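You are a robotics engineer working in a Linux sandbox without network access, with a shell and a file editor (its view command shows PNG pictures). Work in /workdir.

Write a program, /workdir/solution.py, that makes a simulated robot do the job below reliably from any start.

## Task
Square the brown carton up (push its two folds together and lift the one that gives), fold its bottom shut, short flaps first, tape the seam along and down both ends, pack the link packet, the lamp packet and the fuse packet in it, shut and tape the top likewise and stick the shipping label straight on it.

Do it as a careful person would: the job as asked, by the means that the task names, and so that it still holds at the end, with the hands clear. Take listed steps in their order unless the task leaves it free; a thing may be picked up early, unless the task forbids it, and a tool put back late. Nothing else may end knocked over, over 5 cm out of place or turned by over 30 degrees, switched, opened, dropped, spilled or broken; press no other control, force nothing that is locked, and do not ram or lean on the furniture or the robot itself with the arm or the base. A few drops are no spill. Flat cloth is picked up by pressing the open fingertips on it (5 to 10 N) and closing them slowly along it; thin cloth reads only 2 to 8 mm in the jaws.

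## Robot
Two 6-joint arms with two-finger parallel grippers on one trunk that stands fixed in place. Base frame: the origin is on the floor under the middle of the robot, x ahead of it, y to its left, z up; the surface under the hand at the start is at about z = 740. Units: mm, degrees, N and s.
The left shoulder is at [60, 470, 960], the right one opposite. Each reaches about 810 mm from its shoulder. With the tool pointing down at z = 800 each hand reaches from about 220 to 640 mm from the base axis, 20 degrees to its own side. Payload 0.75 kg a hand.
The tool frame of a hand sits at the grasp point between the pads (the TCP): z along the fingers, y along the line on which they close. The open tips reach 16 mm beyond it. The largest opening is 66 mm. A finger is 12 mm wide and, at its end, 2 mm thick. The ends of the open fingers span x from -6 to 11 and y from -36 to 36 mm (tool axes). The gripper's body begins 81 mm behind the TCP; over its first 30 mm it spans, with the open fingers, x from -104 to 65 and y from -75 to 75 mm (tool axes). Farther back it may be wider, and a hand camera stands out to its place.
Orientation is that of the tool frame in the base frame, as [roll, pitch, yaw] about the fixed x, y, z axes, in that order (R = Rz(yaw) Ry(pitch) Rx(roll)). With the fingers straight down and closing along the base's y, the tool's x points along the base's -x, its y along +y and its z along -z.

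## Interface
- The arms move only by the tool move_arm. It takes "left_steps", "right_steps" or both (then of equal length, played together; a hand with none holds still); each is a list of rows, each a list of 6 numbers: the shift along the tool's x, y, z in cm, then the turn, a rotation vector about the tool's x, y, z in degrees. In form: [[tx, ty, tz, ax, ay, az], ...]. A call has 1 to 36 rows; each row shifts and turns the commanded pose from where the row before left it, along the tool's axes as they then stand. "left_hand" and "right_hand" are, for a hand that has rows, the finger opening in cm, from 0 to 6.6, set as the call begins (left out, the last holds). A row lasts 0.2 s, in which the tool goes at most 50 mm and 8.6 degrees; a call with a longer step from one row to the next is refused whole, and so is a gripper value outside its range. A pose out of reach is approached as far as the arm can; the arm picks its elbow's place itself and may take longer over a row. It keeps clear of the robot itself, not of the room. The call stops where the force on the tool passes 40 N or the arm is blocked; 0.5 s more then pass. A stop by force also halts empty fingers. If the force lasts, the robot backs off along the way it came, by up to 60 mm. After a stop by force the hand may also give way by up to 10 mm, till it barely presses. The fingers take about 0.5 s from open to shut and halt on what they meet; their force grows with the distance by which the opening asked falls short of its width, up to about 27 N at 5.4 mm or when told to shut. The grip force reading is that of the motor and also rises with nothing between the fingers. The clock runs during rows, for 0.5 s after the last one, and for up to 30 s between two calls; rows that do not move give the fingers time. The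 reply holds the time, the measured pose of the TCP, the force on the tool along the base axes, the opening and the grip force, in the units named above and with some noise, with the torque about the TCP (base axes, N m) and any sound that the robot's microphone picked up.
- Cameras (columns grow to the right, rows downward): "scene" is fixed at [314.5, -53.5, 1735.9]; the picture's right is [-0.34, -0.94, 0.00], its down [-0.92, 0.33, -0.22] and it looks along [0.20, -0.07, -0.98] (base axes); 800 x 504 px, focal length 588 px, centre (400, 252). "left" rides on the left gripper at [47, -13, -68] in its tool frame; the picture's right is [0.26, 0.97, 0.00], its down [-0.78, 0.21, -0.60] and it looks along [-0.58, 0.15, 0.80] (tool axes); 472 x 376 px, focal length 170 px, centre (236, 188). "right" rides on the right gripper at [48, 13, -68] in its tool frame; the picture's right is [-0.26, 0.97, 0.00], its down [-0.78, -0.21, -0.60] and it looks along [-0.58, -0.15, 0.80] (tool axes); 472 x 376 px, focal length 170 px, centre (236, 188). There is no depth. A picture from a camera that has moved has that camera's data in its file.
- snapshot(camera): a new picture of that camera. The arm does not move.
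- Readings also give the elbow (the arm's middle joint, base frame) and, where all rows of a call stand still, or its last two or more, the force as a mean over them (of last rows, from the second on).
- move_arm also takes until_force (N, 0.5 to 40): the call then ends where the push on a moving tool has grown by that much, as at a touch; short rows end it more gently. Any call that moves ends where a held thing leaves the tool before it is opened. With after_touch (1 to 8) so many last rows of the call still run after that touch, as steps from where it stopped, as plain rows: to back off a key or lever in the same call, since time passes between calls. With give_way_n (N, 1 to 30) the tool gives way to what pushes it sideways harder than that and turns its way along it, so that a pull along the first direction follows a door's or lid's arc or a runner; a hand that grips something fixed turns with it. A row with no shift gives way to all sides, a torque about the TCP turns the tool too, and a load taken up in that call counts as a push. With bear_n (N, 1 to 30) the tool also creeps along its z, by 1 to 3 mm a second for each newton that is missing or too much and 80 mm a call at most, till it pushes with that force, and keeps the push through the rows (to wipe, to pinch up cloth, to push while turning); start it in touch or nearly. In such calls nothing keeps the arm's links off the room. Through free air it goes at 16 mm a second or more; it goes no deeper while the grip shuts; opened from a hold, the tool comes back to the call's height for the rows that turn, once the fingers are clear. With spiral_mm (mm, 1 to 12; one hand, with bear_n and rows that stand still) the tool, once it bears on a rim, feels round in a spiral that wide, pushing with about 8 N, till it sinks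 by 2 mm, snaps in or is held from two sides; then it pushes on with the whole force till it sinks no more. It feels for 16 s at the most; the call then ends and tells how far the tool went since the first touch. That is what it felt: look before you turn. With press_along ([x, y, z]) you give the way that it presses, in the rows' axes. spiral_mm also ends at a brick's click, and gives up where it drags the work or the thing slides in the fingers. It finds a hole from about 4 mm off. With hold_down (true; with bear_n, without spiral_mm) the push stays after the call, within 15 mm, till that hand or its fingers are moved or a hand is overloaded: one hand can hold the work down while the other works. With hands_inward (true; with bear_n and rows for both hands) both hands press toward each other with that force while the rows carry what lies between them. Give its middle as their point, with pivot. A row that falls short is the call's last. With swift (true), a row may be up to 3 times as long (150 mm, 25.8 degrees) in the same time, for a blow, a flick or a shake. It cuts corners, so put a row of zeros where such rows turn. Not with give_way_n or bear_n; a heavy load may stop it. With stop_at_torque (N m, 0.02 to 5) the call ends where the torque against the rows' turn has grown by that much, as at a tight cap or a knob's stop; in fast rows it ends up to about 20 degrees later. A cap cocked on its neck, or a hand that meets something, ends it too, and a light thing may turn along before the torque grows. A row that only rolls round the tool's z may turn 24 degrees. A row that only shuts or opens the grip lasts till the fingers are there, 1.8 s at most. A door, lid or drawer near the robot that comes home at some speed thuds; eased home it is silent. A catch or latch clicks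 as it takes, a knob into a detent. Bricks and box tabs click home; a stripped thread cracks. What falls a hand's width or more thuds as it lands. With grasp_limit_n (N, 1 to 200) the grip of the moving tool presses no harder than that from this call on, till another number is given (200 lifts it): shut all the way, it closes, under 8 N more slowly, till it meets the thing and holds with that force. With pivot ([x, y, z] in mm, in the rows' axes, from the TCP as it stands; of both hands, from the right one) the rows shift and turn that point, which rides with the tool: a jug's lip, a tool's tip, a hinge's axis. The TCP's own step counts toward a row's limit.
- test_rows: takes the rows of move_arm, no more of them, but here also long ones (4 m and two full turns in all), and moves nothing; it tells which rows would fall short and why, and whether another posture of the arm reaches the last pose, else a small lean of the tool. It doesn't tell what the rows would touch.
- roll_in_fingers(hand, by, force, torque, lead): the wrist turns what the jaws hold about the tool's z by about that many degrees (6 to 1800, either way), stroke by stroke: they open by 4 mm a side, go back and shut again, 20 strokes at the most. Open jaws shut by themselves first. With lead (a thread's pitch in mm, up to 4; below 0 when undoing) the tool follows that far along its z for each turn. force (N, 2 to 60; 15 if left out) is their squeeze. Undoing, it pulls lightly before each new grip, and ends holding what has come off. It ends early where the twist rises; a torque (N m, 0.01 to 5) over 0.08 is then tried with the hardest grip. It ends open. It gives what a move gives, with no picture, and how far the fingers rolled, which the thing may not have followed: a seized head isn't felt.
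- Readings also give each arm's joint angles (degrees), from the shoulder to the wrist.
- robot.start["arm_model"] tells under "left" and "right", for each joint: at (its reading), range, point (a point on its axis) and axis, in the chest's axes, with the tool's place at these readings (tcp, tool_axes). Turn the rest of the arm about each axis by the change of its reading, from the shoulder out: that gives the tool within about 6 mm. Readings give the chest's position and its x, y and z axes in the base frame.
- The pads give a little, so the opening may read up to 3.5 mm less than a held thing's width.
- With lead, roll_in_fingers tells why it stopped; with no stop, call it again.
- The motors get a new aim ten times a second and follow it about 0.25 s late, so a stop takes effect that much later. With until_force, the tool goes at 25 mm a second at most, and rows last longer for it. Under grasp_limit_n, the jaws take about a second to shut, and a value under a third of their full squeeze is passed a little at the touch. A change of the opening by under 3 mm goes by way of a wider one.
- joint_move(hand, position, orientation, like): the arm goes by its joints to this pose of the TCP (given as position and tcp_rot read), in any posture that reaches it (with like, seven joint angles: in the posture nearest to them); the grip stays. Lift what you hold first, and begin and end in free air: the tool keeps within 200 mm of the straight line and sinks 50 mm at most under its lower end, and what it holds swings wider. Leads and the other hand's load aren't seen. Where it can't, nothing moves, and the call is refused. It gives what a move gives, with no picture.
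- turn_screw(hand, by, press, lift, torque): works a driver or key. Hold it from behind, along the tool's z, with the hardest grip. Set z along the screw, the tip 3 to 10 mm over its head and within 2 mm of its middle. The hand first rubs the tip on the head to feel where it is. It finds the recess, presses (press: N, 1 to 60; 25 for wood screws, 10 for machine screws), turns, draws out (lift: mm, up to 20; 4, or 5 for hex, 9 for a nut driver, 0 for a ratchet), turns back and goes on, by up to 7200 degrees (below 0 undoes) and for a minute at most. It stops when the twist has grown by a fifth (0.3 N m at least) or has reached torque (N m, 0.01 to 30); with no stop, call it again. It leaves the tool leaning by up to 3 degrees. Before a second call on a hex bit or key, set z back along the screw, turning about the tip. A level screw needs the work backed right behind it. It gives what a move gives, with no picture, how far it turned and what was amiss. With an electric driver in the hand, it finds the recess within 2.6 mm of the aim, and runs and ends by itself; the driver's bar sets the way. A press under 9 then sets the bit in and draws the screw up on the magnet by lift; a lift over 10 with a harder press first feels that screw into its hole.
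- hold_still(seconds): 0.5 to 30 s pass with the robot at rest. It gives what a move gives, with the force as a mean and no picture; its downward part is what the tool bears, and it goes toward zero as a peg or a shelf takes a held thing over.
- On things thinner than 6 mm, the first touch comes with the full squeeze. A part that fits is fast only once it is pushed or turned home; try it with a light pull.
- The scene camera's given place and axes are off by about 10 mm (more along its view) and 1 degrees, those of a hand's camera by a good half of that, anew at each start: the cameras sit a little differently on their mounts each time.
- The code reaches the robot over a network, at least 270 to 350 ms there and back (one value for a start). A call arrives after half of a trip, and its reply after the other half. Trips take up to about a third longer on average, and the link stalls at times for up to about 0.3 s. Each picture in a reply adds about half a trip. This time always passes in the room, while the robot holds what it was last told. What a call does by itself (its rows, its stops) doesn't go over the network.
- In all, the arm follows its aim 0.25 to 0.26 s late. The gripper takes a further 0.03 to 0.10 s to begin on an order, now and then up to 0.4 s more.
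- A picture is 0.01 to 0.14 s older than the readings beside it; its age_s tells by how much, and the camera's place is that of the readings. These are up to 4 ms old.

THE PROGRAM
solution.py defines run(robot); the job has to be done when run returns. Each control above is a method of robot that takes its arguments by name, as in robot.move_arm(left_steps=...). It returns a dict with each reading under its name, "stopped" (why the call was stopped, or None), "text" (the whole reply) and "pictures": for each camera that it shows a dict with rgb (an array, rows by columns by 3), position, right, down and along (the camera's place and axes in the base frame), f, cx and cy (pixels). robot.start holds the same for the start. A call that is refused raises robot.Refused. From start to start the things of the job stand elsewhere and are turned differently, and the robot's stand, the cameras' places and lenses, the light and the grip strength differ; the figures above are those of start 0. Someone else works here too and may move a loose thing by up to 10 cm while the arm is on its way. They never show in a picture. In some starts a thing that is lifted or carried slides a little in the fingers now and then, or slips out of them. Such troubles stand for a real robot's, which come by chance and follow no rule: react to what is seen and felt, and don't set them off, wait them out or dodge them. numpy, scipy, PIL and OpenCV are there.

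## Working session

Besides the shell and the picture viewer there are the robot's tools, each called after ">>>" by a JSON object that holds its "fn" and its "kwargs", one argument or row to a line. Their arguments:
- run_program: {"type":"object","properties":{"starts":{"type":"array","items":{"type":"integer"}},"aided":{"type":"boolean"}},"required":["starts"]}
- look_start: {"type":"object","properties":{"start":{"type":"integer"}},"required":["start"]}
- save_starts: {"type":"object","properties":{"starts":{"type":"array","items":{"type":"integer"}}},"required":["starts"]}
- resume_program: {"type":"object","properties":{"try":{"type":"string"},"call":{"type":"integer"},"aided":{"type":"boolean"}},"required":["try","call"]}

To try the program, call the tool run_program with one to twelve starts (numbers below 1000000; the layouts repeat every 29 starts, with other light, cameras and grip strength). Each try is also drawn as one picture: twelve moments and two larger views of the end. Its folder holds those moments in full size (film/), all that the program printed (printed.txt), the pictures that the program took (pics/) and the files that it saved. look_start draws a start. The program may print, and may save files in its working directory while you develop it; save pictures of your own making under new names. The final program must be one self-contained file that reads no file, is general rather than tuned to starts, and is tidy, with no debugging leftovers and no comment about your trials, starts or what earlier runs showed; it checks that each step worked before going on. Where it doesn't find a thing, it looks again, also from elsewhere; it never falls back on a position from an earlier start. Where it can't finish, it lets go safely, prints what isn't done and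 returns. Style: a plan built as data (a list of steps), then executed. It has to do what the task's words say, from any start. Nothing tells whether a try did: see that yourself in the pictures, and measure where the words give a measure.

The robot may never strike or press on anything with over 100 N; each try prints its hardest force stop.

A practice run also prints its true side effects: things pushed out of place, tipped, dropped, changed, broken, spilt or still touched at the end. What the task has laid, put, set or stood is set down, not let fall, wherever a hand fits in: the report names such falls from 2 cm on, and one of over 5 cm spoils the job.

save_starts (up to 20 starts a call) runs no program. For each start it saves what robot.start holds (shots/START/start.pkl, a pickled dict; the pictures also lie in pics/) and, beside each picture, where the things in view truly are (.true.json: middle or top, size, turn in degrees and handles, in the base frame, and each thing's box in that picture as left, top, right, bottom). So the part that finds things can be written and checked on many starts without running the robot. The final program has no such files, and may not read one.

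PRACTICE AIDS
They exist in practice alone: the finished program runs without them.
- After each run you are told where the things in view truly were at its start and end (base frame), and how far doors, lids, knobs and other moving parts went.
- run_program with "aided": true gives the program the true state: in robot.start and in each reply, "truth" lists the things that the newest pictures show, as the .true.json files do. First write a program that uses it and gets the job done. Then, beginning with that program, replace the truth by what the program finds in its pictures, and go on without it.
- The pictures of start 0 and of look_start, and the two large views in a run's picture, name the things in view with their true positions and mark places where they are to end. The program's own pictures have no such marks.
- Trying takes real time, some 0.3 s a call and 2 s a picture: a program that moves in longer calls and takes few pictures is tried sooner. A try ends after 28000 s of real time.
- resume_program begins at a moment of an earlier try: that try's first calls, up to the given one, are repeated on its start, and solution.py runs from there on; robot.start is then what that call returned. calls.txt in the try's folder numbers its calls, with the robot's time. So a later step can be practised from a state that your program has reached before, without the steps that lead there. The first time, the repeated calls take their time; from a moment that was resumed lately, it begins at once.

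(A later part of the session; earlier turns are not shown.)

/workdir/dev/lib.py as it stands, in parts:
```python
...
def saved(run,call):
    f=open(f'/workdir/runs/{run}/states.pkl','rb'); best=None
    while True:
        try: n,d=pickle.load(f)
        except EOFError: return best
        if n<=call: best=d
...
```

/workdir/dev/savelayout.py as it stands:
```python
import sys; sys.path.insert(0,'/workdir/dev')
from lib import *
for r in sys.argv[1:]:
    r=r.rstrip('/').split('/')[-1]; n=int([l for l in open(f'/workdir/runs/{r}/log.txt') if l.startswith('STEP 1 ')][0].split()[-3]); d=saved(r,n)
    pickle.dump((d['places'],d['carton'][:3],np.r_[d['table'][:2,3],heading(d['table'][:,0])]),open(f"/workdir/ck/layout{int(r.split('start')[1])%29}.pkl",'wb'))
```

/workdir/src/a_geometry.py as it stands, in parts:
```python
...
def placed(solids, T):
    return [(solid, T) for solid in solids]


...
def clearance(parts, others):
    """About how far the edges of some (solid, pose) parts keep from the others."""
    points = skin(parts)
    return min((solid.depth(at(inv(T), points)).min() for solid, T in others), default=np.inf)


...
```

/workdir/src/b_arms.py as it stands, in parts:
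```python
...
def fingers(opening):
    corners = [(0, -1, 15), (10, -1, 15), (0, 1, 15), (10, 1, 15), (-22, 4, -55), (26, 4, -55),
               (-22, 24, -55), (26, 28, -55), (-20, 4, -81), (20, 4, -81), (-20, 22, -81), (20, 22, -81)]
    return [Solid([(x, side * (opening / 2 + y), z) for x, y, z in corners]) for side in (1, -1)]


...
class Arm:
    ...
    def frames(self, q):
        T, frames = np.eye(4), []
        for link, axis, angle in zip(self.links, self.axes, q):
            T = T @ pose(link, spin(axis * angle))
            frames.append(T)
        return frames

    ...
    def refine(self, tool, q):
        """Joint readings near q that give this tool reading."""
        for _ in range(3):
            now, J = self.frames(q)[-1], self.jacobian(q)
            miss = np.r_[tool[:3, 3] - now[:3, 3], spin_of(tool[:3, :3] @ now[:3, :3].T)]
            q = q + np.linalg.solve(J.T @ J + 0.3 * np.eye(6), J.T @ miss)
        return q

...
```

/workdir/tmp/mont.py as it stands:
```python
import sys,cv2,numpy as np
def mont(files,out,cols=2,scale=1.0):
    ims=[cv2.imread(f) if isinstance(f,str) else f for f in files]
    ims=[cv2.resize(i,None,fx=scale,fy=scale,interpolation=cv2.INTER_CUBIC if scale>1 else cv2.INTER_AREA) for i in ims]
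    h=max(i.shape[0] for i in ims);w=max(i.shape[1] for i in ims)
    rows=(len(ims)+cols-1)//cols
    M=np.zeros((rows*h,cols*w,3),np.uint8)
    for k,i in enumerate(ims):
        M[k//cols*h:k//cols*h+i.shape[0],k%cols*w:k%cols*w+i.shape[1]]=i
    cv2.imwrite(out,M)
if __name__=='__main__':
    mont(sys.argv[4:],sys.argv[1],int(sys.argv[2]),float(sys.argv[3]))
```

```bash
cd /workdir && cat dev/lib.py | head -220; cat dev/sum.sh dev/lg.sh dev/tc.sh; ls runs | tail -14; ls runs/058_start10 runs/058_start10/film
```

```text
import os,glob,pickle,time,sys,json
os.environ.setdefault('OMP_NUM_THREADS','1')
for _f in sorted(glob.glob('/workdir/src/*.py')): exec(compile(open(_f).read(),_f,'exec'))
np.set_printoptions(precision=1, suppress=True, linewidth=200)
sys.path.append('/workdir/tmp')
from mont import mont
def draw(view,parts=(),s=1.0,col=(0,255,0),im=None):
    if im is None: im=cv2.resize(cv2.cvtColor(np.uint8(view.rgb),cv2.COLOR_RGB2BGR),None,fx=s,fy=s,interpolation=cv2.INTER_CUBIC)
    if len(parts):
        for p in view.outline(parts,4)[2]: cv2.circle(im,tuple(np.int32((p+.5)*s*16-8)),12,col,-1,cv2.LINE_AA,4)
    return im
class Proxy:
    def __init__(s,robot,n=0): s._r=robot; s.n=n; s.start=robot.start; s.last=robot.start; s.Refused=robot.Refused; s.truth={}; s.note(robot.start)
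    def note(s,r):
        if 'truth' in r: s.truth={t['name'].replace('brown carton ',''):t for t in r['truth']}
        for l in r.get('text','').split('\n'):
            if l and not l.startswith(('left_','right_','time_s','chest','taken')) and 'joints allow' not in l and 'stops so far' not in l: print(f'  [{s.n}]',l[:200])
    def __getattr__(s,k):
        def f(**kw):
            s.n+=1; r=getattr(s._r,k)(**kw); s.note(r)
            if 'time_s' in r: s.last=r
            return r
        return f
def sig(r): return np.r_[r['time_s'],r['left_joint angles'],r['right_joint angles']]
def check(b,name,wait=True):
    if wait: b.wait(0.5)
    keep(b)
    p=b.robot; d={k:v for k,v in b.__dict__.items() if k!='robot'}
    pickle.dump((sig(p.last),p.n,d),open(f'ck_{name}.pkl','wb')); print(f'CK {name} call {p.n} t {p.last["time_s"]}')
def saved(run,call):
    f=open(f'/workdir/runs/{run}/states.pkl','rb'); best=None
    while True:
        try: n,d=pickle.load(f)
        except EOFError: return best
        if n<=call: best=d
def keep(b):
    with open('states.pkl','ab') as f: pickle.dump((b.robot.n,{k:v for k,v in b.__dict__.items() if k not in('robot','views')}),f)
def begin(robot,run=None,call=None,cls=None):
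    sys.stdout=open('log.txt','w',buffering=1)
    cls=cls or globals().get('Job',Bench); p=Proxy(robot)
    if run:
        b=cls.__new__(cls); b.__dict__.update(saved(run,call)); b.robot=p; p.n=call; b.resumed=run
        fresh=cls(Proxy(type('R',(),dict(start=pickle.load(open('/workdir/shots/0/start.pkl','rb')),Refused=None))))
        for o,n in [(b,fresh)]+[(b.arms[h],fresh.arms[h]) for h in HANDS]:
            for k,v in n.__dict__.items(): o.__dict__.setdefault(k,v)
        return b
    if robot.start['time_s']>0:
        best=None
        for f in sorted(glob.glob('/workdir/runs/*/ck_*.pkl'),key=os.path.getmtime)[::-1][:600]:
            try: s,n,d=pickle.load(open(f,'rb'))
            except Exception: continue
            e=abs(s-sig(robot.start)).sum()
            if best is None or e<best[0]: best=(e,f,n,d)
            if e<.01: break
        b=cls.__new__(cls); b.__dict__.update(best[3]); b.robot=p; p.n=best[2]; b.resumed=best[1].split('ck_')[-1][:-4]; print('resumed',best[1][13:],round(best[0],1))
        return b
    b=cls(p); b.resumed=None; return b
def tr(b):
    T=b.robot.truth; o=''
    for n,t in T.items():
        if 'now' in t: o+=f" {''.join(w[0] for w in n.split()[:2])}={t['now']:.0f}"
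        elif n in('brown carton','red tape gun'): o+=f" {n.split()[-1]}={np.array(t['centre'],int)} y{t['yaw']:.0f} t{t['tilt']}"
    return o
def st(b,h):
    a=b.arms[h]; return f"{h[0]}: tip {at(a.now,TIP)} err {at(a.now,TIP)-at(a.aimed,TIP)} dq {a.q-a.goal} F {a.force} w {a.opening}"
FILM=[]
def shot(b,name='scene',centre=(430,-170,800),size=520,parts=(),tag='',px=380):
    v=b.look(name); im=draw(v,parts)
    if name=='scene':
        c=v.project(np.array(centre,float)); r=size/2*v.f/np.linalg.norm(v.camera[:3,3]-centre); s=px/(2*r)
        im=cv2.warpAffine(im,np.array([[s,0,px/2-s*c[0]],[0,s,px*.4-s*c[1]]]),(px,int(px*.8)),flags=cv2.INTER_CUBIC)
    else: im=cv2.resize(im[::-1,::-1],(px,int(px*.8)),interpolation=cv2.INTER_AREA)
    im=np.uint8(255*(im/255.)**.75); cv2.putText(im,f'{b.robot.n} {tag}',(3,14),0,.45,(0,255,255),1)
    FILM.append(im); mont(FILM,'m.png',4); return v
START=int(os.getcwd().split('start')[-1].split('_')[0]) if 'start' in os.getcwd() else -1
def tg(b):
    t=b.robot.truth.get('red tape gun')
    if not t: return 'no gun'
    I=inv(b.right.now); c=at(I,t['centre']); h=at(I,t['handles'][0]) if 'handles' in t else c*0; d=c-h
    return f"gun tilt {t['tilt']} in tool: c {c} h {h} swing {np.degrees(np.arctan2(d[0],d[2])):.1f} pry {np.degrees(np.arctan2(d[1],np.hypot(d[0],d[2]))):.1f} low {t['foot_top_z'][0]}"
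def true_roller(b):
    """roller frame in the tool: z=u, y=v, x=-w"""
    t=b.robot.truth['red tape gun']; I=inv(b.right.now); c=at(I,t['centre']); d=c-at(I,t['handles'][0])
    R=spin(Y*np.degrees(np.arctan2(d[0],d[2]))); return pose(c+R@[0,-51,143],R)
def s2(b,h,P=None):
    a=b.arms[h]; P=TIP if P is None else P[:3,3]; return f"{h[0]} {at(a.now,P).round()} e{(at(a.now,P)-at(a.aimed,P)).round()} F{a.force.round()}".replace('.','')
DRY=False
_take=Body.take
def _logged(b,r):
    o=_take(b,r); keep(b)
    with open('joints.txt','a') as f:
        for h,a in b.arms.items():
            J=a.jacobian(a.q); tau=-(np.degrees(J[:3].T@a.force)/1000+J[3:].T@np.array(r[h+'_moment']))
            f.write(' '.join(f'{v:.3f}' for v in np.r_[h=='right',a.q,a.refine(a.told,a.refine(a.told,a.goal))-a.q,tau,a.sag(a.q)])+'\n')
    return o
Body.take=_logged
_look=Bench.look
def _kept(b,name):
    v=_look(b,name)
    pickle.dump(dict(name=name,png=cv2.imencode('.png',np.uint8(v.rgb))[1],f=v.f,centre=v.centre,camera=v.camera,balance=v.balance,
        arms={h:(a.now,a.opening,a.q,[a.base@F for F in a.frames(a.q+a.offset)]) for h,a in b.arms.items()},truth=b.robot.truth,state=getattr(b,'carton',None)),open(f'v{b.robot.n:03d}_{name}.pkl','wb'))
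    return v
Bench.look=_kept
def load_view(f):
    d=pickle.load(open(f,'rb')); C=d['camera']
    v=View(d['name'],dict(rgb=cv2.imdecode(d['png'],1),f=d['f'],cx=d['centre'][0]+.5,cy=d['centre'][1]+.5,position=C[:3,3],along=C[:3,2],right=C[:3,0]),d['balance'])
    for h,(T,w,q,F) in d['arms'].items(): v.blockers+=placed(fingers(round(w))+HAND_SOLIDS*(h!=v.name),T)+[(s,F[k]) for k,s in LINK_SOLIDS.items() if h!=v.name]
    v.truth,v.arms,v.state=d['truth'],d['arms'],d['state']; return v
def true_skew(T):
    for n,f in (('left wall',lambda a:a),('right wall',lambda a:a),('back wall',lambda a:180-a)):
        if n in T: return f(T[n]['now'])
    return 90.
SIDES=('front','right','back','left')
def true_state(T,guess):
    s=np.array(guess,float); s[SKEW]=true_skew(T) if any(n+' wall' in T for n in SIDES) else s[SKEW]
    names=['brown carton']+[n+' wall' for n in SIDES[1:]]+[f'{n} {e} flap' for e in ('bottom','top') for n in SIDES]
    for i,n in enumerate(names[4:]):
        if n in T: s[5+i]=T[n]['now']
    def res(x):
        t=s.copy(); t[:4]=x[:4]; M,parts=carton_model(t)
        r=[at(P,S.points.mean(0))+Z*x[4]-T[n]['centre'] for n,(S,P) in zip(names,parts) if n in T]
        if 'inside' in T: r.append(at(parts[0][1],[100,-42,70])+Z*x[4]-T['inside']['top'])
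        return np.r_[np.ravel(r),.002*(x[:4]-s[:4])]
    o=least_squares(res,np.r_[s[:4],0]); s[:4]=o.x[:4]; true_state.extra=(round(o.x[4],1),round(abs(o.fun).max(),1)); return s
def see(b,tag='',name='scene'):
    v=shot(b,name,tag=str(tag))
    if not DRY: b.carton=true_state(b.robot.truth,b.carton); print(tag,'|',b.carton[:5],b.carton[5:].round().astype(int),*true_state.extra)
    return carton_model(b.carton)[0]
def heard(b): return ' '.join(l for l in b.robot.last.get('text','').split('\n') if l.startswith('heard'))

def thumb(v,parts,centre,tag,px=300,size=560):
    im=draw(v,parts)
    if v.name=='scene':
        c=v.project(np.array(centre,float)); r=size/2*v.f/np.linalg.norm(v.camera[:3,3]-centre); s=px/(2*r)
        im=cv2.warpAffine(im,np.array([[s,0,px/2-s*c[0]],[0,s,px*.4-s*c[1]]]),(px,int(px*.8)),flags=cv2.INTER_CUBIC)
    else: im=cv2.resize(im[::-1,::-1],(px,int(px*.8)),interpolation=cv2.INTER_AREA)
    im=np.uint8(255*(im/255.)**.75); cv2.putText(im,tag,(3,14),0,.45,(0,255,255),1); return im
def _hook(cls,name,after):
    f=getattr(cls,name)
    def g(b,*a,**k):
        r=f(b,*a,**k)
        if not DRY:
            try: after(b,r,*a,**k)
            except Exception as e: print('hook',name,repr(e))
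        return r
    setattr(cls,name,g)
_best=best_fit
def best_fit(*a,**k):
    r=_best(*a,**k); SH.append(round(float(r[0]),2)); return r
SH=[]
def who(skip=('g','after','_located','_found','locate','find','_trace','play','move','stay','swing','reach','grip','_logged','take')):
    f=sys._getframe(1)
    while f.f_code.co_name in skip: f=f.f_back
    return f'{f.f_code.co_name}:{f.f_lineno}'
def _located(b,r,*a,**k):
    o=f'[{b.robot.n}] loc {who()} {b.carton[:5].round()} {SH[-1]}'
    if b.robot.truth:
        t=true_state(b.robot.truth,b.carton); e=b.carton-t; E=FLAPS[b.upper_end]; o+=f' err {e[:5]} fl {t[E].round()} {b.carton[E][::2].round()}'
        if abs(true_state.extra[0])>2 or true_state.extra[1]>3: o+=f' !{true_state.extra[0]},{true_state.extra[1]}'
    print(o)
def _found(b,r,*names,**k):
    o=f'[{b.robot.n}] find'
    for n in names:
        t=[t for m,t in b.robot.truth.items() if m in(n+' packet','red tape '+n,'shipping '+n)]
        o+=f' {n}{b.places[n].round()}'
        if t:
            e=b.places[n]-np.r_[t[0]['centre'][:2],t[0]['yaw']+90*(n=='label')]; e[2]=wrap(e[2],180)
            if abs(e).max()>2.5: o+=f'E{e.round()}'
    print(o,SH[-len(names):])
def _trace(b,r,*a,**k):
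    with open('trace.txt','a') as f: f.write(f"[{b.robot.n}] {who()} "+' '.join(s2(b,h,pose(b.arms[h].spot))+f' w{b.arms[h].opening:.0f}' for h in a[0])+' '+str(b.robot.last.get('heard') or '')+'\n')
_hook(Bench,'locate',_located); _hook(Bench,'find',_found); _hook(Body,'play',_trace)
def _named(f):
    def g(b,*a):
        if not DRY: keep(b)
        print(f'DO {f.__name__} {" ".join(map(str,a))} call {b.robot.n} t {b.robot.last["time_s"]:.0f}')
        try: f(b,*a)
        except Trouble:
            import traceback; print('  at',[f'{f.name}:{f.lineno}' for f in traceback.extract_tb(sys.exc_info()[2]) if f.name!='g'][:4],b.robot.n); raise
    return g
def steps(b,first=0,last=None,skip=0,tries=None,upto=None):
    for i,step in list(enumerate(PLAN))[first:last]:
        if not DRY: keep(b)
        print(f'STEP {i} {step.what} call {b.robot.n} t {b.robot.last["time_s"]:.0f}')
        acts=[(_named(f),*a) for f,*a in step.actions][skip if i==first else 0:upto]
        if not attempt(b,step._replace(actions=acts,tries=tries or step.tries)): print('FAILED'); return False
    if not DRY: keep(b)
    print(f'END call {b.robot.n} t {b.robot.last["time_s"]:.0f}'); return True
def _gun(b,r):
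    o=f'[{b.robot.n}] gun {who()} roller {b.roller[:3,3]} swing {spin_of(b.roller)[1]:.1f} w{b.right.opening}'
    if 'red tape gun' in b.robot.truth: o+=f" err {at(b.right.held[0][1],[0,0,29])-at(inv(b.right.now),b.robot.truth['red tape gun']['centre'])} true swing {tg(b).split('swing')[1][:5]}"
    print(o)
def _label(b,r,*a):
    t=b.robot.truth.get('shipping label'); print(f'[{b.robot.n}] label',r,SH[-1],t and (at(inv(b.rim),t['centre']),wrap(t['yaw']-b.carton[2],90),t.get('tilt')))
_hook(Taping,'gauge_gun',_gun); _hook(Labelling,'gauge_label',_label)
def gun_true(b,snap='scene'):
    """true roller place in the true rim frame, real lean and side swing"""
    b.robot.snapshot(camera=snap); T=b.robot.truth; t=T.get('red tape gun')
    if not t: return 'no gun'
    s=true_state(T,b.carton); I=inv(pose(carton_model(s)[0][:3,3]+(48+true_state.extra[0])*Z,spin(Z*s[2])))
    c=at(I,t['centre']); d=c-at(I,t['handles'][0]); v=(I@b.right.now)[:3,1]; w=unit(np.cross(d,v)); u=spin(-w*10.4)@unit(d); v=np.cross(w,u)
    return f"roller {(c+143.5*u-52*v).round()} lean {np.degrees(np.arctan2(-u[0],-u[2])):.0f} side {np.degrees(np.arcsin(u[1])):.0f} nom {at(inv(b.rim)@b.right.now,b.roller[:3,3]).round()} w{b.right.opening} F{b.right.force.round()} c{s[:3].round()}".replace('. ',' ').replace('.]',']')
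def _rolled(b,r,stops,*a,**k):
    if b.robot.truth and ROLL_LOG: print(f'[{b.robot.n}] roll',stops[-1],'off',np.round(a[0]) if a else '','miss',r.round(),gun_true(b))
ROLL_LOG=True
_hook(Taping,'roll',_rolled)
#!/bin/bash
# sum.sh RUN : troubles of each start
for d in /workdir/runs/$1_start*; do echo "== ${d##*start} $(grep -E '^END|^FAILED' $d/log.txt)"; grep -E "^Trying|^  at|leant|thud|Error" $d/log.txt | sed -E "s/[]['\"]//g; s/Trying to [^:]*: /    /; s/a move was stopped: stopped in //; s/\(the readings.*//; s/; the commanded.*//" | cut -c1-130; done
#!/bin/bash
# lg.sh RUN FROMPATTERN [TOPATTERN]
sed -n "/$2/,/${3:-zzzz}/p" /workdir/runs/$1/log.txt | sed -E 's/ +/ /g; s/\. / /g; s/\.\]/]/g; s/\[ /[/g; s/ \]/]/g; s/-0([] ])/0\1/g' | cut -c1-170
#!/bin/bash
# tc.sh RUN FROM TO : trace lines
awk -v a=$2 -v b=$3 '{n=substr($1,2)+0} n>=a && n<=b' /workdir/runs/$1/trace.txt | sed -E 's/ +/ /g; s/\[ /[/g; s/-0([] ])/0\1/g'
056_start1
057_start1
058_start10
058_start11
058_start12
058_start15
058_start16
058_start17
058_start18
058_start29
058_start3
058_start34
058_start4
058_start7
runs/058_start10:
calls.txt
film
film.png
joints.txt
log.txt
pics
printed.txt
solution.py
states.pkl
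trace.txt
v004_scene.pkl
v005_left.pkl
v006_right.pkl
v008_left.pkl
v010_left.pkl
v012_left.pkl
v014_left.pkl
v016_left.pkl
v018_left.pkl
v021_right.pkl
v023_right.pkl
v025_right.pkl
v027_right.pkl
v029_right.pkl
v031_right.pkl
v033_scene.pkl
v034_left.pkl
v035_right.pkl
v037_scene.pkl
v038_left.pkl
v039_right.pkl
v041_scene.pkl
v042_left.pkl
v052_scene.pkl
v053_left.pkl
v054_right.pkl
v056_scene.pkl
v057_left.pkl
v067_scene.pkl
v068_left.pkl
v069_right.pkl
v070_scene.pkl
v071_left.pkl
v072_right.pkl
v073_scene.pkl
v074_left.pkl
v075_right.pkl
v077_scene.pkl
v085_scene.pkl
v086_left.pkl
v087_right.pkl
v089_scene.pkl
v090_left.pkl
v091_right.pkl
v100_scene.pkl
v101_left.pkl
v102_right.pkl
v104_scene.pkl
v105_left.pkl
v106_right.pkl
v116_scene.pkl
v117_left.pkl
v118_right.pkl
v119_scene.pkl
v120_left.pkl
v121_right.pkl
v127_scene.pkl
v128_left.pkl
v129_right.pkl
v137_scene.pkl
v138_left.pkl
v139_right.pkl
v140_scene.pkl
v141_left.pkl
v142_right.pkl
v149_scene.pkl
v150_left.pkl
v167_scene.pkl
v168_left.pkl
v181_scene.pkl
v182_right.pkl
v186_scene.pkl
v187_right.pkl
v193_right.pkl
v195_right.pkl
v197_right.pkl
v199_right.pkl
v214_scene.pkl
v230_scene.pkl
v231_right.pkl
v235_scene.pkl
v236_left.pkl
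v237_right.pkl
v238_scene.pkl
v239_left.pkl
v240_right.pkl
v241_scene.pkl
v242_left.pkl
v243_right.pkl
v249_scene.pkl
v250_left.pkl
v251_right.pkl
v260_scene.pkl
v261_left.pkl
v262_right.pkl
v264_scene.pkl
v265_left.pkl
v266_right.pkl
v274_scene.pkl
v275_left.pkl
v276_right.pkl
v280_scene.pkl
v281_left.pkl
v282_right.pkl
v289_scene.pkl
v290_left.pkl
v291_right.pkl
v292_scene.pkl
v293_left.pkl
v294_right.pkl
v298_scene.pkl
v299_left.pkl
v300_scene.pkl
v301_left.pkl
v302_right.pkl
v304_scene.pkl
v305_left.pkl
v312_scene.pkl
v314_scene.pkl
v315_left.pkl
v322_scene.pkl
v323_left.pkl
v324_scene.pkl
v325_left.pkl
v326_right.pkl
v328_scene.pkl
v329_left.pkl
v330_scene.pkl
v331_left.pkl
v332_right.pkl
v334_scene.pkl
v335_left.pkl
v340_scene.pkl
v342_scene.pkl
v343_left.pkl
v349_scene.pkl
v350_left.pkl
v351_scene.pkl
v352_left.pkl
v353_right.pkl
v355_scene.pkl
v356_left.pkl
v357_scene.pkl
v358_left.pkl
v359_right.pkl
v361_scene.pkl
v362_left.pkl
v368_scene.pkl
v370_scene.pkl
v371_left.pkl
v376_scene.pkl
v377_left.pkl
v378_scene.pkl
v379_left.pkl
v380_right.pkl
v382_scene.pkl
v383_left.pkl
v384_right.pkl
v392_scene.pkl
v393_left.pkl
v394_right.pkl
v395_scene.pkl
v396_left.pkl
v397_right.pkl
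v403_scene.pkl
v404_left.pkl
v424_scene.pkl
v425_left.pkl
v438_scene.pkl
v439_right.pkl
v441_scene.pkl
v442_right.pkl
v448_right.pkl
v450_right.pkl
v452_right.pkl
v454_right.pkl
v469_scene.pkl
v483_scene.pkl
v484_right.pkl
v489_scene.pkl
v490_left.pkl
v491_right.pkl
v493_scene.pkl
v494_left.pkl
v495_right.pkl
v504_scene.pkl
v505_left.pkl
v506_right.pkl
v508_scene.pkl
v509_left.pkl
v510_right.pkl
v517_scene.pkl
v518_left.pkl
v519_right.pkl
v521_scene.pkl
v522_left.pkl
v523_right.pkl
v530_scene.pkl
v531_left.pkl
v532_right.pkl
v533_scene.pkl
v534_left.pkl
v535_right.pkl
v543_scene.pkl
v544_right.pkl
v550_right.pkl
v552_right.pkl
v554_right.pkl
v556_right.pkl
v558_right.pkl
v574_scene.pkl
v588_scene.pkl
v589_right.pkl
v594_scene.pkl
v595_left.pkl
v596_right.pkl
v598_scene.pkl
v599_left.pkl
v600_right.pkl
v607_scene.pkl
v608_left.pkl
v609_right.pkl
v611_scene.pkl
v612_left.pkl
v613_right.pkl
v622_scene.pkl
v623_left.pkl
v624_right.pkl
v626_scene.pkl
v627_left.pkl
v628_right.pkl
v635_scene.pkl
v636_left.pkl
v637_right.pkl
v639_scene.pkl
v640_left.pkl
v641_right.pkl
v650_scene.pkl
v651_left.pkl
v652_right.pkl
v654_scene.pkl
v655_left.pkl
v656_right.pkl
v664_scene.pkl
v665_left.pkl
v666_right.pkl
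v668_scene.pkl
v669_left.pkl
v670_right.pkl
v677_scene.pkl
v678_left.pkl
v679_right.pkl

runs/058_start10/film:
00_0s.png
01_375s.png
02_554s.png
03_653s.png
04_772s.png
05_882s.png
06_937s.png
07_1026s.png
08_1081s.png
09_1119s.png
10_1144s.png
11_1191s.png
```

```bash
cd /workdir && dev/lg.sh 058_start10 "DO lay_tape.*call 45" "DO stand" | head -24; dev/tc.sh 058_start10 456 474; echo; dev/lg.sh 058_start16 "DO lay_tape.*call 48" "DO stand" | head -20;  dev/tc.sh 058_start16 490 502
```

```text
DO lay_tape call 450 t 787
[452] gun _gun:190 roller [-8.7 -34 242.4] swing -3.1 w21.6 err [9.2 -1.4 0] true swing -2.3
[454] gun _gun:190 roller [-8.8 -34 241.2] swing -3.3 w21.6 err [7.8 -3.5 0.1] true swing -1.9
[455] roll (-128, -55, 9, 0, 0, 0) off miss [1 -1 -3] roller [-124 -4 -56] lean 8 side -1 nom [-127 -1 -58] w21.6 F[-2 -1 -3] c[364 -178 -93]
 [459] heard: rip
[459] roll (-114, -55, 5, 0, 9.5, 32) off [0 0 0] miss [-3 -3 -2] roller [-114 -7 -60] lean 13 side -2 nom [-86 -3 -60] w23.5 F[7 19 -2] c[364 -178 -93]
 [461] heard: snap, rip, rip, rip
[461] roll (-82, 14, 20, 90, 13, 28) off [-3 2 0] miss [-5 3 0] roller [-88 2 11] lean 27 side -1 nom [-63 5 5] w22.9 F[9 9 7] c[364 -178 -93]
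[469] loc lay_tape:148 [356 -180 -93 90 89] 0.94 err [-8.1 -1.9 0 0 0.7] fl [90 90 90 90] [90 90] !-2.3,2.1
 [470] heard: rip, rip, rip, rip, rip, rip
[471] roll (126, -11, 85, 180, 0, 0) off miss [0 3 -4] roller [125 -1 -21] lean 82 side -1 nom [126 3 -15] w21.6 F[-3 4 -1] c[364 -178 -93]
 [473] left hand out of reach, approached as far as the arm can: row 4 (row 4: the arm would meet the robot's body; short by 4.0 mm and 0.0 degrees)
 [473] heard: rip
 at ['lay_tape:150', 'press_on:126', 'roll:118', 'move:380'] 473
Trying to shut and tape its top: a move was stopped: out of reach.
 [479] heard: snap
[484] find gun[483 -501 9]E[-11 -1 1] [0.54]
DO stand taping 90 call 488 t 874
[457] settle:434 r [362 -53 782] e[1 -1 -2] F[3 6 -3] w22 
[458] settle:434 r [360 -53 781] e[-1 -1 -4] F[8 10 0] w22 
[459] roll:118 l [368 -152 843] e[0 1 -1] F[-1 -1 22] w0 r [357 -95 780] e[-3 4 -2] F[7 19 -2] w24 rip
[461] roll:118 l [368 -152 842] e[-1 1 -2] F[-1 -4 23] w0 r [364 -117 844] e[3 4 0] F[9 9 7] w23 snap, rip, rip, rip
[463] lay_tape:145 l [368 -152 844] e[-1 1 0] F[-1 1 6] w0 
[464] lay_tape:146 l [306 -147 845] e[-2 3 -16] F[2 -7 -4] w0 
[465] settle:434 l [307 -150 862] e[0 0 1] F[3 -15 -2] w0 
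[466] hold_flaps:58 l [306 -147 842] e[-2 3 -2] F[-1 5 6] w0 
[467] hold_flaps:60 l [305 -147 842] e[0 0 0] F[1 1 13] w0 
[468] make_up:440 l [305 -147 842] e[-1 0 0] F[3 -7 17] w0 
[471] roll:118 l [305 -147 842] e[-1 0 0] F[2 -5 19] w0 r [352 -306 824] e[3 0 -4] F[-3 4 -1] w22 
[474] recover:16 l [312 -144 848] e[7 3 6] F[3 -4 17] w18 

DO lay_tape call 483 t 852
[485] gun _gun:190 roller [-10.8 -34 245.5] swing -3.2 w21.8 err [2.9 0.2 3.6] true swing -3.8
[487] gun _gun:190 roller [-21.9 -34 242.6] swing -6.0 w21.8 err [-2.5 -3.4 1.8] true swing -3.7
[488] roll (-128, -55, 9, 0, 0, 0) off miss [4 -3 -3] roller [-119 -14 -55] lean 8 side -3 nom [-124 -3 -58] w21.8 F[-7 -8 -8] c[353 -178 -94]
 [491] heard: rip
[491] roll (-114, -55, 5, 0, 9.5, 32) off [0 0 0] miss [4 2 -6] roller [-113 -12 -61] lean 12 side -3 nom [-78 2 -64] w25.5 F[9 19 -1] c[353 -178 -94]
 [493] heard: rip, snap, rip, rip
[493] roll (-82, 14, 20, 90, 13, 28) off [4 -1 0] miss [-7 3 -2] roller [-93 2 12] lean 28 side 0 nom [-59 2 3] w24.8 F[10 11 3] c[353 -178 -94]
 [499] heard: rip
 [501] left hand out of reach, approached as far as the arm can: row 1 (row 1: the arm would meet the robot's body; short by 3.0 mm and 0.0 degrees)
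 at ['lay_tape:147', 'hold_flaps:61', 'make_up:440', 'stay:414'] 501
Trying to shut and tape its top: a move was stopped: out of reach.
 [506] heard: snap
[511] find gun[511 -536 -6] [0.63]
DO stand taping 90 call 513 t 916
[490] settle:434 r [358 -52 782] e[-1 -1 -2] F[-8 -9 -8] w22 
[491] roll:118 l [366 -149 844] e[0 1 -1] F[0 -10 20] w0 r [358 -101 776] e[2 -4 -6] F[9 19 -1] w26 rip
[493] roll:118 l [365 -149 844] e[-2 2 -2] F[-2 -8 23] w0 r [357 -120 842] e[4 7 -2] F[10 11 3] w25 rip, snap, rip, rip
[495] lay_tape:145 l [363 -150 844] e[-3 0 -1] F[-1 5 5] w0 
[496] lay_tape:146 l [301 -144 847] e[-2 4 -14] F[2 -4 -4] w0 
[497] settle:434 l [302 -146 859] e[-1 1 -2] F[1 -10 -4] w0 
[498] settle:434 l [302 -147 860] e[-1 1 -1] F[0 -3 -4] w0 
[499] hold_flaps:58 l [302 -146 842] e[-2 2 -2] F[-2 8 8] w0 rip
[500] hold_flaps:60 l [301 -146 842] e[0 0 0] F[2 -10 14] w0 
[502] recover:16 l [309 -143 848] e[7 2 6] F[1 2 14] w18 
```

```bash
cd /workdir && grep -h "out of reach" runs/058_*/log.txt | grep '^  \[' | cut -c1-220; python dev/savelayout.py runs/058_start{4,10,11,12,15,16,17,18} 2>&1 | tail
```

```text
  [473] left hand out of reach, approached as far as the arm can: row 4 (row 4: the arm would meet the robot's body; short by 4.0 mm and 0.0 degrees)
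  [578] left hand out of reach, approached as far as the arm can: row 1 (row 1: the arm would meet the robot's body; short by 4.0 mm and 0.0 degrees)
  [501] left hand out of reach, approached as far as the arm can: row 1 (row 1: the arm would meet the robot's body; short by 3.0 mm and 0.0 degrees)
  [565] left hand out of reach, approached as far as the arm can: row 1 (row 1: the arm would meet the robot's body; short by 6.0 mm and 1.0 degrees)
  [630] left hand out of reach, approached as far as the arm can: row 1 (row 1: the arm would meet the robot's body; short by 10.0 mm and 1.0 degrees)
  [507] left hand out of reach, approached as far as the arm can: row 2 (row 2: the arm would meet the robot's body; short by 4.0 mm and 0.0 degrees)
  [134] left hand out of reach, approached as far as the arm can: row 10 (row 10: the arm would meet the robot's body; short by 4.0 mm and 0.0 degrees)
  [708] left hand out of reach, approached as far as the arm can: row 3 (row 3: the arm would meet the robot's body; short by 3.0 mm and 0.0 degrees)
  [826] left hand out of reach, approached as far as the arm can: row 2 (row 2: the arm would meet the robot's body; short by 5.0 mm and 0.0 degrees)
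  [106] left hand out of reach, approached as far as the arm can: row 14 (row 14: the arm would meet the robot's body; short by 7.0 mm and 0.0 degrees)
```

```bash
cd /workdir && cat > tmp/t_body.py <<'E'
import sys; sys.path.insert(0,'/workdir/dev')
from lib import *
import lib
for run,call in [('058_start10',473),('058_start10',468),('058_start10',578),('058_start16',500),('058_start16',501),('058_start16',565),('058_start16',630),('058_start17',507),('058_start34',134),('058_start4',708),('058_start4',826),('058_start7',106)]:
    d=saved(run,call); a=d['arms']['left']
    q=a.refine(a.told,a.refine(a.told,a.goal)); F=a.frames(q)
    parts=placed(fingers(0)+HAND_SOLIDS,F[-1])+[(s,F[k]) for k,s in LINK_SOLIDS.items()]
    pts=at(F[-1],HAND_SOLIDS[2].points); 
    print(run,call,'q',q,'tcp',a.told[:3,3],'wrist',F[4][:3,3],'elb',F[2][:3,3],np.array([clearance([p],[(FURNITURE[1],np.eye(4))]) for p in parts]).round(), pts[:,0].min().round(), pts[:,2].min().round())
E
python tmp/t_body.py; grep -c . runs/058_start10/calls.txt; sed -n 470,474p runs/058_start10/calls.txt | cut -c1-300
```

```text
058_start10 473 q [ 80.6  59.6  46.1 138.8 -62.6  11.5] tcp [ 277.9 -132.5  826.1] wrist [154.2 -99.9 979.5] elb [ 107.1  185.1 1060.7] [ 50.  71.  -1.  26.  17.  39.  57. 118.  63.] 149.0 859.0
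058_start10 468 q [ 79.3  59.6  46.4 138.8 -63.1  11.5] tcp [ 292.1 -124.3  823.8] wrist [167.6 -97.2 977.6] elb [ 113.9  186.1 1060.2] [ 64.  84.   3.  35.  22.  54.  57. 116.  61.] 159.0 859.0
058_start10 578 q [ 81.5  60.7  43.8 139.1 -65.2  12.7] tcp [ 270.1 -133.8  826.3] wrist [ 145.7 -104.9  979.9] elb [ 102.9  182.4 1054.9] [ 42.  62.  -9.  26.  11.  32.  55. 116.  64.] 137.0 860.0
058_start16 500 q [  79.7   57.9   49.5  -43.8   61.  -163.4] tcp [ 290.6 -125.1  829.7] wrist [161.9 -93.  979. ] elb [ 110.9  188.7 1068.8] [ 60.  80.   2.  35.  18.  52.  60. 120.  63.] 152.0 855.0
058_start16 501 q [  79.7   58.6   49.9  -43.1   61.1 -163.5] tcp [ 288.4 -121.4  818.5] wrist [161.8 -92.4 970.2] elb [ 111.1  187.5 1065.5] [ 59.  79.  -2.  28.  11.  50.  59. 114.  54.] 151.0 848.0
058_start16 565 q [  80.    61.1   44.9  -42.2   64.8 -163.5] tcp [ 287.6 -124.4  818.4] wrist [ 160.3 -101.1  970.5] elb [ 110.4  183.  1052.9] [ 57.  77.  -3.  28.  11.  51.  55. 109.  54.] 144.0 848.0
058_start16 630 q [  80.5   60.5   45.9  -42.4   65.  -162.4] tcp [ 283.1 -122.9  818.8] wrist [ 155.6 -100.4  970.9] elb [ 108.   183.5 1055.6] [ 52.  72.  -6.  27.   8.  47.  55. 110.  55.] 139.0 849.0
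058_start17 507 q [  81.1   59.9   47.1  -44.3   60.1 -164.3] tcp [ 277.8 -138.7  823.7] wrist [149.2 -99.2 971.3] elb [ 104.8  184.2 1059. ] [ 49.  69.  -6.  24.   9.  37.  57. 112.  55.] 146.0 847.0
058_start34 134 q [75.7 53.3 65.3  2.9 39.7 -8.2] tcp [ 205.2 -125.9  762.6] wrist [193.3 -52.7 948.1] elb [ 128.2  202.5 1091.7] [ 42.  11. -34.   5.  23.   6.  68. 110.  47.] 172.0 883.0
058_start4 708 q [  81.1   60.8   44.3  -43.5   59.5 -162.8] tcp [ 277.4 -149.5  828.9] wrist [ 150.2 -103.5  975.9] elb [ 105.2  182.5 1054.3] [ 48.  68.  -2.  23.   7.  38.  55. 113.  60.] 144.0 845.0
058_start4 826 q [  81.6   60.5   44.8  -43.2   59.5 -162.7] tcp [ 270.8 -150.1  828.7] wrist [ 144.8 -103.5  976.5] elb [ 102.5  182.6 1055.9] [ 42.  62.  -9.  23.   7.  35.  56. 114.  60.] 139.0 846.0
058_start7 106 q [ 76.8  48.   81.  -47.3  23.2  67.9] tcp [ 254.1 -106.2  770.9] wrist [172.9 -13.  927.8] elb [ 119.8  214.1 1116.5] [ 54.  34. -19.   1.  54.   4.  77. 107.  14.] 195.0 892.0
685
470 830.4 s move_arm
471 838.0 s move_arm
472 838.3 s snapshot
473 840.3 s move_arm
474 841.7 s move_arm
```

View /workdir/runs/058_start16/film.png

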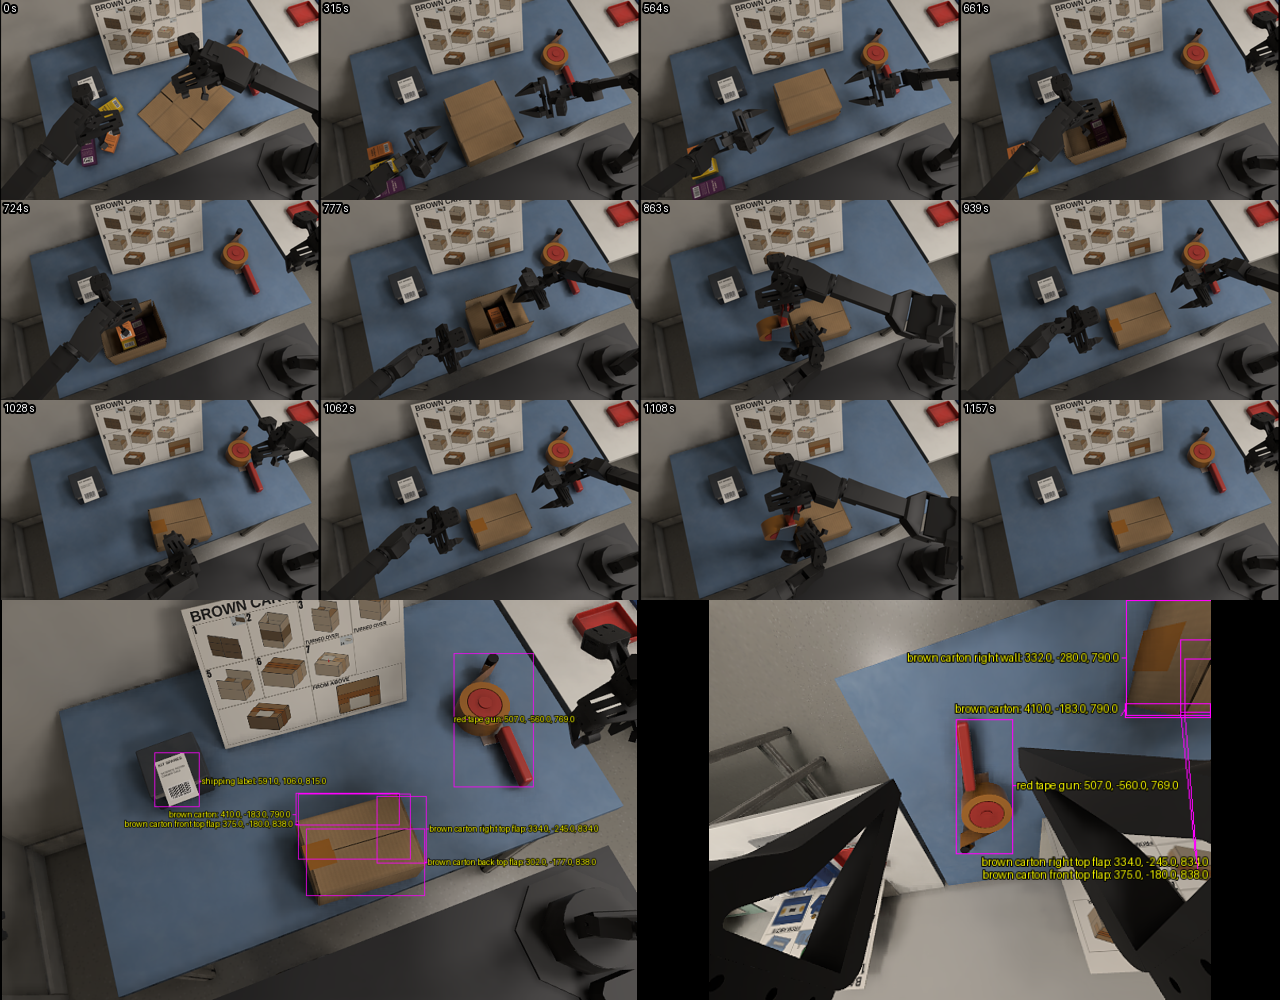

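```bash
cd /workdir && dev/lg.sh 058_start15 "DO take_gun" "DO stand" | head -16; dev/tc.sh 058_start15 264 270; echo; dev/lg.sh 058_start29 "DO take_gun.*call 4" "DO stand" | head -16;  dev/tc.sh 058_start29 495 502; echo;  dev/lg.sh 058_start17 "DO lay_tape.*call 6" "Trying" | head -16;
```

```text
DO take_gun call 242 t 441
[247] find gun[524 -523 15]E[-3 -4 1] [0.66]
[253] gun _gun:190 roller [-95 -34 220.4] swing -25.1 w21.8 err [7.1 -4.2 1.2] true swing -27.
[255] gun _gun:190 roller [-10.9 -34 243.3] swing -3.2 w21.8 err [-3.7 -5.8 -1.3] true swing 1.3 
[257] gun _gun:190 roller [-7.3 -34 244.1] swing -2.2 w21.8 err [-11.7 -4.6 -0.5] true swing 6.9 
[259] gun _gun:190 roller [4 -34 243.5] swing 0.7 w21.8 err [-15.4 -6.5 -0.5] true swing 11.3
DO lay_tape call 259 t 471
[261] gun _gun:190 roller [107.1 -34 219.2] swing 27.0 w21.8 err [2.4 -2 0.2] true swing 28.5
[263] gun _gun:190 roller [90.7 -34 226.7] swing 22.3 w21.8 err [-6.2 -5.5 3.2] true swing 28.2
[264] roll (-128, -55, 9, 0, 0, 0) off miss [3 -2 -5] roller [-122 -26 -57] lean 9 side -7 nom [-125 -2 -60] w21.8 F[-7 -10 -11] c[382 -176 -91]
[267] roll (-114, -55, 5, 0, 9.5, 32) off [0 0 0] miss [-6 -3 -5] roller [-115 -18 -61] lean 13 side -4 nom [-88 -3 -63] w23.3 F[8 21 0] c[382 -176 -91]
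 [269] heard: rip, rip
[269] roll (-82, 14, 20, 90, 13, 28) off [-3 2 0] miss [-35 -26 -16] roller [-127 -18 -1] lean 29 side -6 nom [-94 -25 -12] w23.7 F[12 28 -3] c[364 -182 -92]
 at ['lay_tape:144'] 270
Trying to shut and tape its bottom: the roller does not get over the edge.
 [274] heard: snap
[264] roll:118 l [393 -150 913] e[-2 1 -1] F[0 -1 23] w0 r [381 -55 847] e[-2 -3 -5] F[-7 -10 -11] w22 
[266] settle:434 r [384 -54 851] e[0 -2 -1] F[0 1 -7] w22 
[267] roll:118 l [393 -150 913] e[-2 1 -1] F[-3 4 21] w0 r [380 -92 845] e[-3 6 -5] F[8 21 0] w23 
[269] roll:118 l [372 -161 910] e[-23 -10 -4] F[-4 -12 22] w0 r [358 -86 896] e[-26 36 -16] F[12 28 -3] w24 rip, rip

DO take_gun call 478 t 845
[481] find gun[538 -528 -4]E[7 3 1] [0.56]
[487] gun _gun:190 roller [-69 -34 228.6] swing -18.2 w21.6 err [-5.4 0.6 1.9] true swing -17.
[489] gun _gun:190 roller [3.2 -34 247.2] swing 0.0 w21.6 err [-6.9 -0.1 10] true swing 3.0 
DO lay_tape call 489 t 865
[491] gun _gun:190 roller [14 -34 242.7] swing 2.8 w21.6 err [-3.1 1.7 3.1] true swing 2.7 
[493] gun _gun:190 roller [13.4 -34 242.9] swing 2.5 w21.6 err [-3 0.6 1.6] true swing 3.2 
[494] roll (-128, -55, 9, 0, 0, 0) off miss [5 -2 -4] roller [-119 -4 -55] lean 8 side -1 nom [-123 -2 -59] w21.6 F[-7 -8 -8] c[372 -182 -94]
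 [498] heard: rip
[498] roll (-114, -55, 5, 0, 9.5, 32) off [0 0 0] miss [-6 -1 -3] roller [-114 -2 -58] lean 12 side -1 nom [-88 -1 -61] w23.4 F[4 15 -6] c[372 -182 -94]
 [500] heard: snap, rip, rip
[500] roll (-82, 14, 20, 90, 13, 28) off [-3 1 0] miss [-29 -15 -9] roller [-122 -1 7] lean 30 side -1 nom [-87 -14 -5] w24.4 F[13 25 -5] c[362 -186 -94]
 at ['lay_tape:144'] 501
Trying to shut and tape its top: the roller does not get over the edge.
 [503] heard: rip
 [505] heard: snap
[496] settle:434 r [383 -57 782] e[-1 -3 -2] F[-6 -7 -7] w22 
[497] settle:434 r [384 -52 783] e[1 2 -1] F[3 1 -5] w22 
[498] roll:118 l [391 -154 844] e[0 1 -1] F[-1 -8 22] w0 r [380 -95 779] e[-1 6 -3] F[4 15 -6] w23 rip
[500] roll:118 l [377 -162 842] e[-15 -7 -3] F[-2 -7 22] w0 r [367 -94 835] e[-13 30 -9] F[13 25 -5] w24 snap, rip, rip
[502] recover:16 l [381 -161 850] e[-10 -6 6] F[-1 -12 26] w16 

DO lay_tape call 644 t 1165
[646] gun _gun:190 roller [5.8 -34 245.6] swing 0.4 w21.8 err [9.2 0.3 1.7] true swing 1.1 
[648] gun _gun:190 roller [-3.9 -34 245.3] swing -2.2 w21.8 err [3.3 -3.6 2.9] true swing 0.6 
[649] roll (-128, -55, 9, 0, 0, 0) off miss [4 0 -3] roller [-120 -11 -52] lean 8 side -3 nom [-124 0 -58] w21.8 F[-7 -9 -8] c[354 -178 -91]
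 [652] heard: rip
[652] roll (-114, -55, 5, 0, 9.5, 32) off [0 0 0] miss [-3 -2 -4] roller [-114 -14 -58] lean 12 side -4 nom [-85 -2 -61] w23.5 F[5 17 -5] c[354 -178 -91]
 [654] heard: snap, rip, rip
[654] roll (-82, 14, 20, 90, 13, 28) off [-3 1 0] miss [-25 -18 -10] roller [-125 -10 8] lean 31 side -1 nom [-84 -17 -5] w26.2 F[12 26 -6] c[352 -179 -92]
 at ['lay_tape:144'] 655
Trying to shut and tape its top: the roller does not get over the edge.
```

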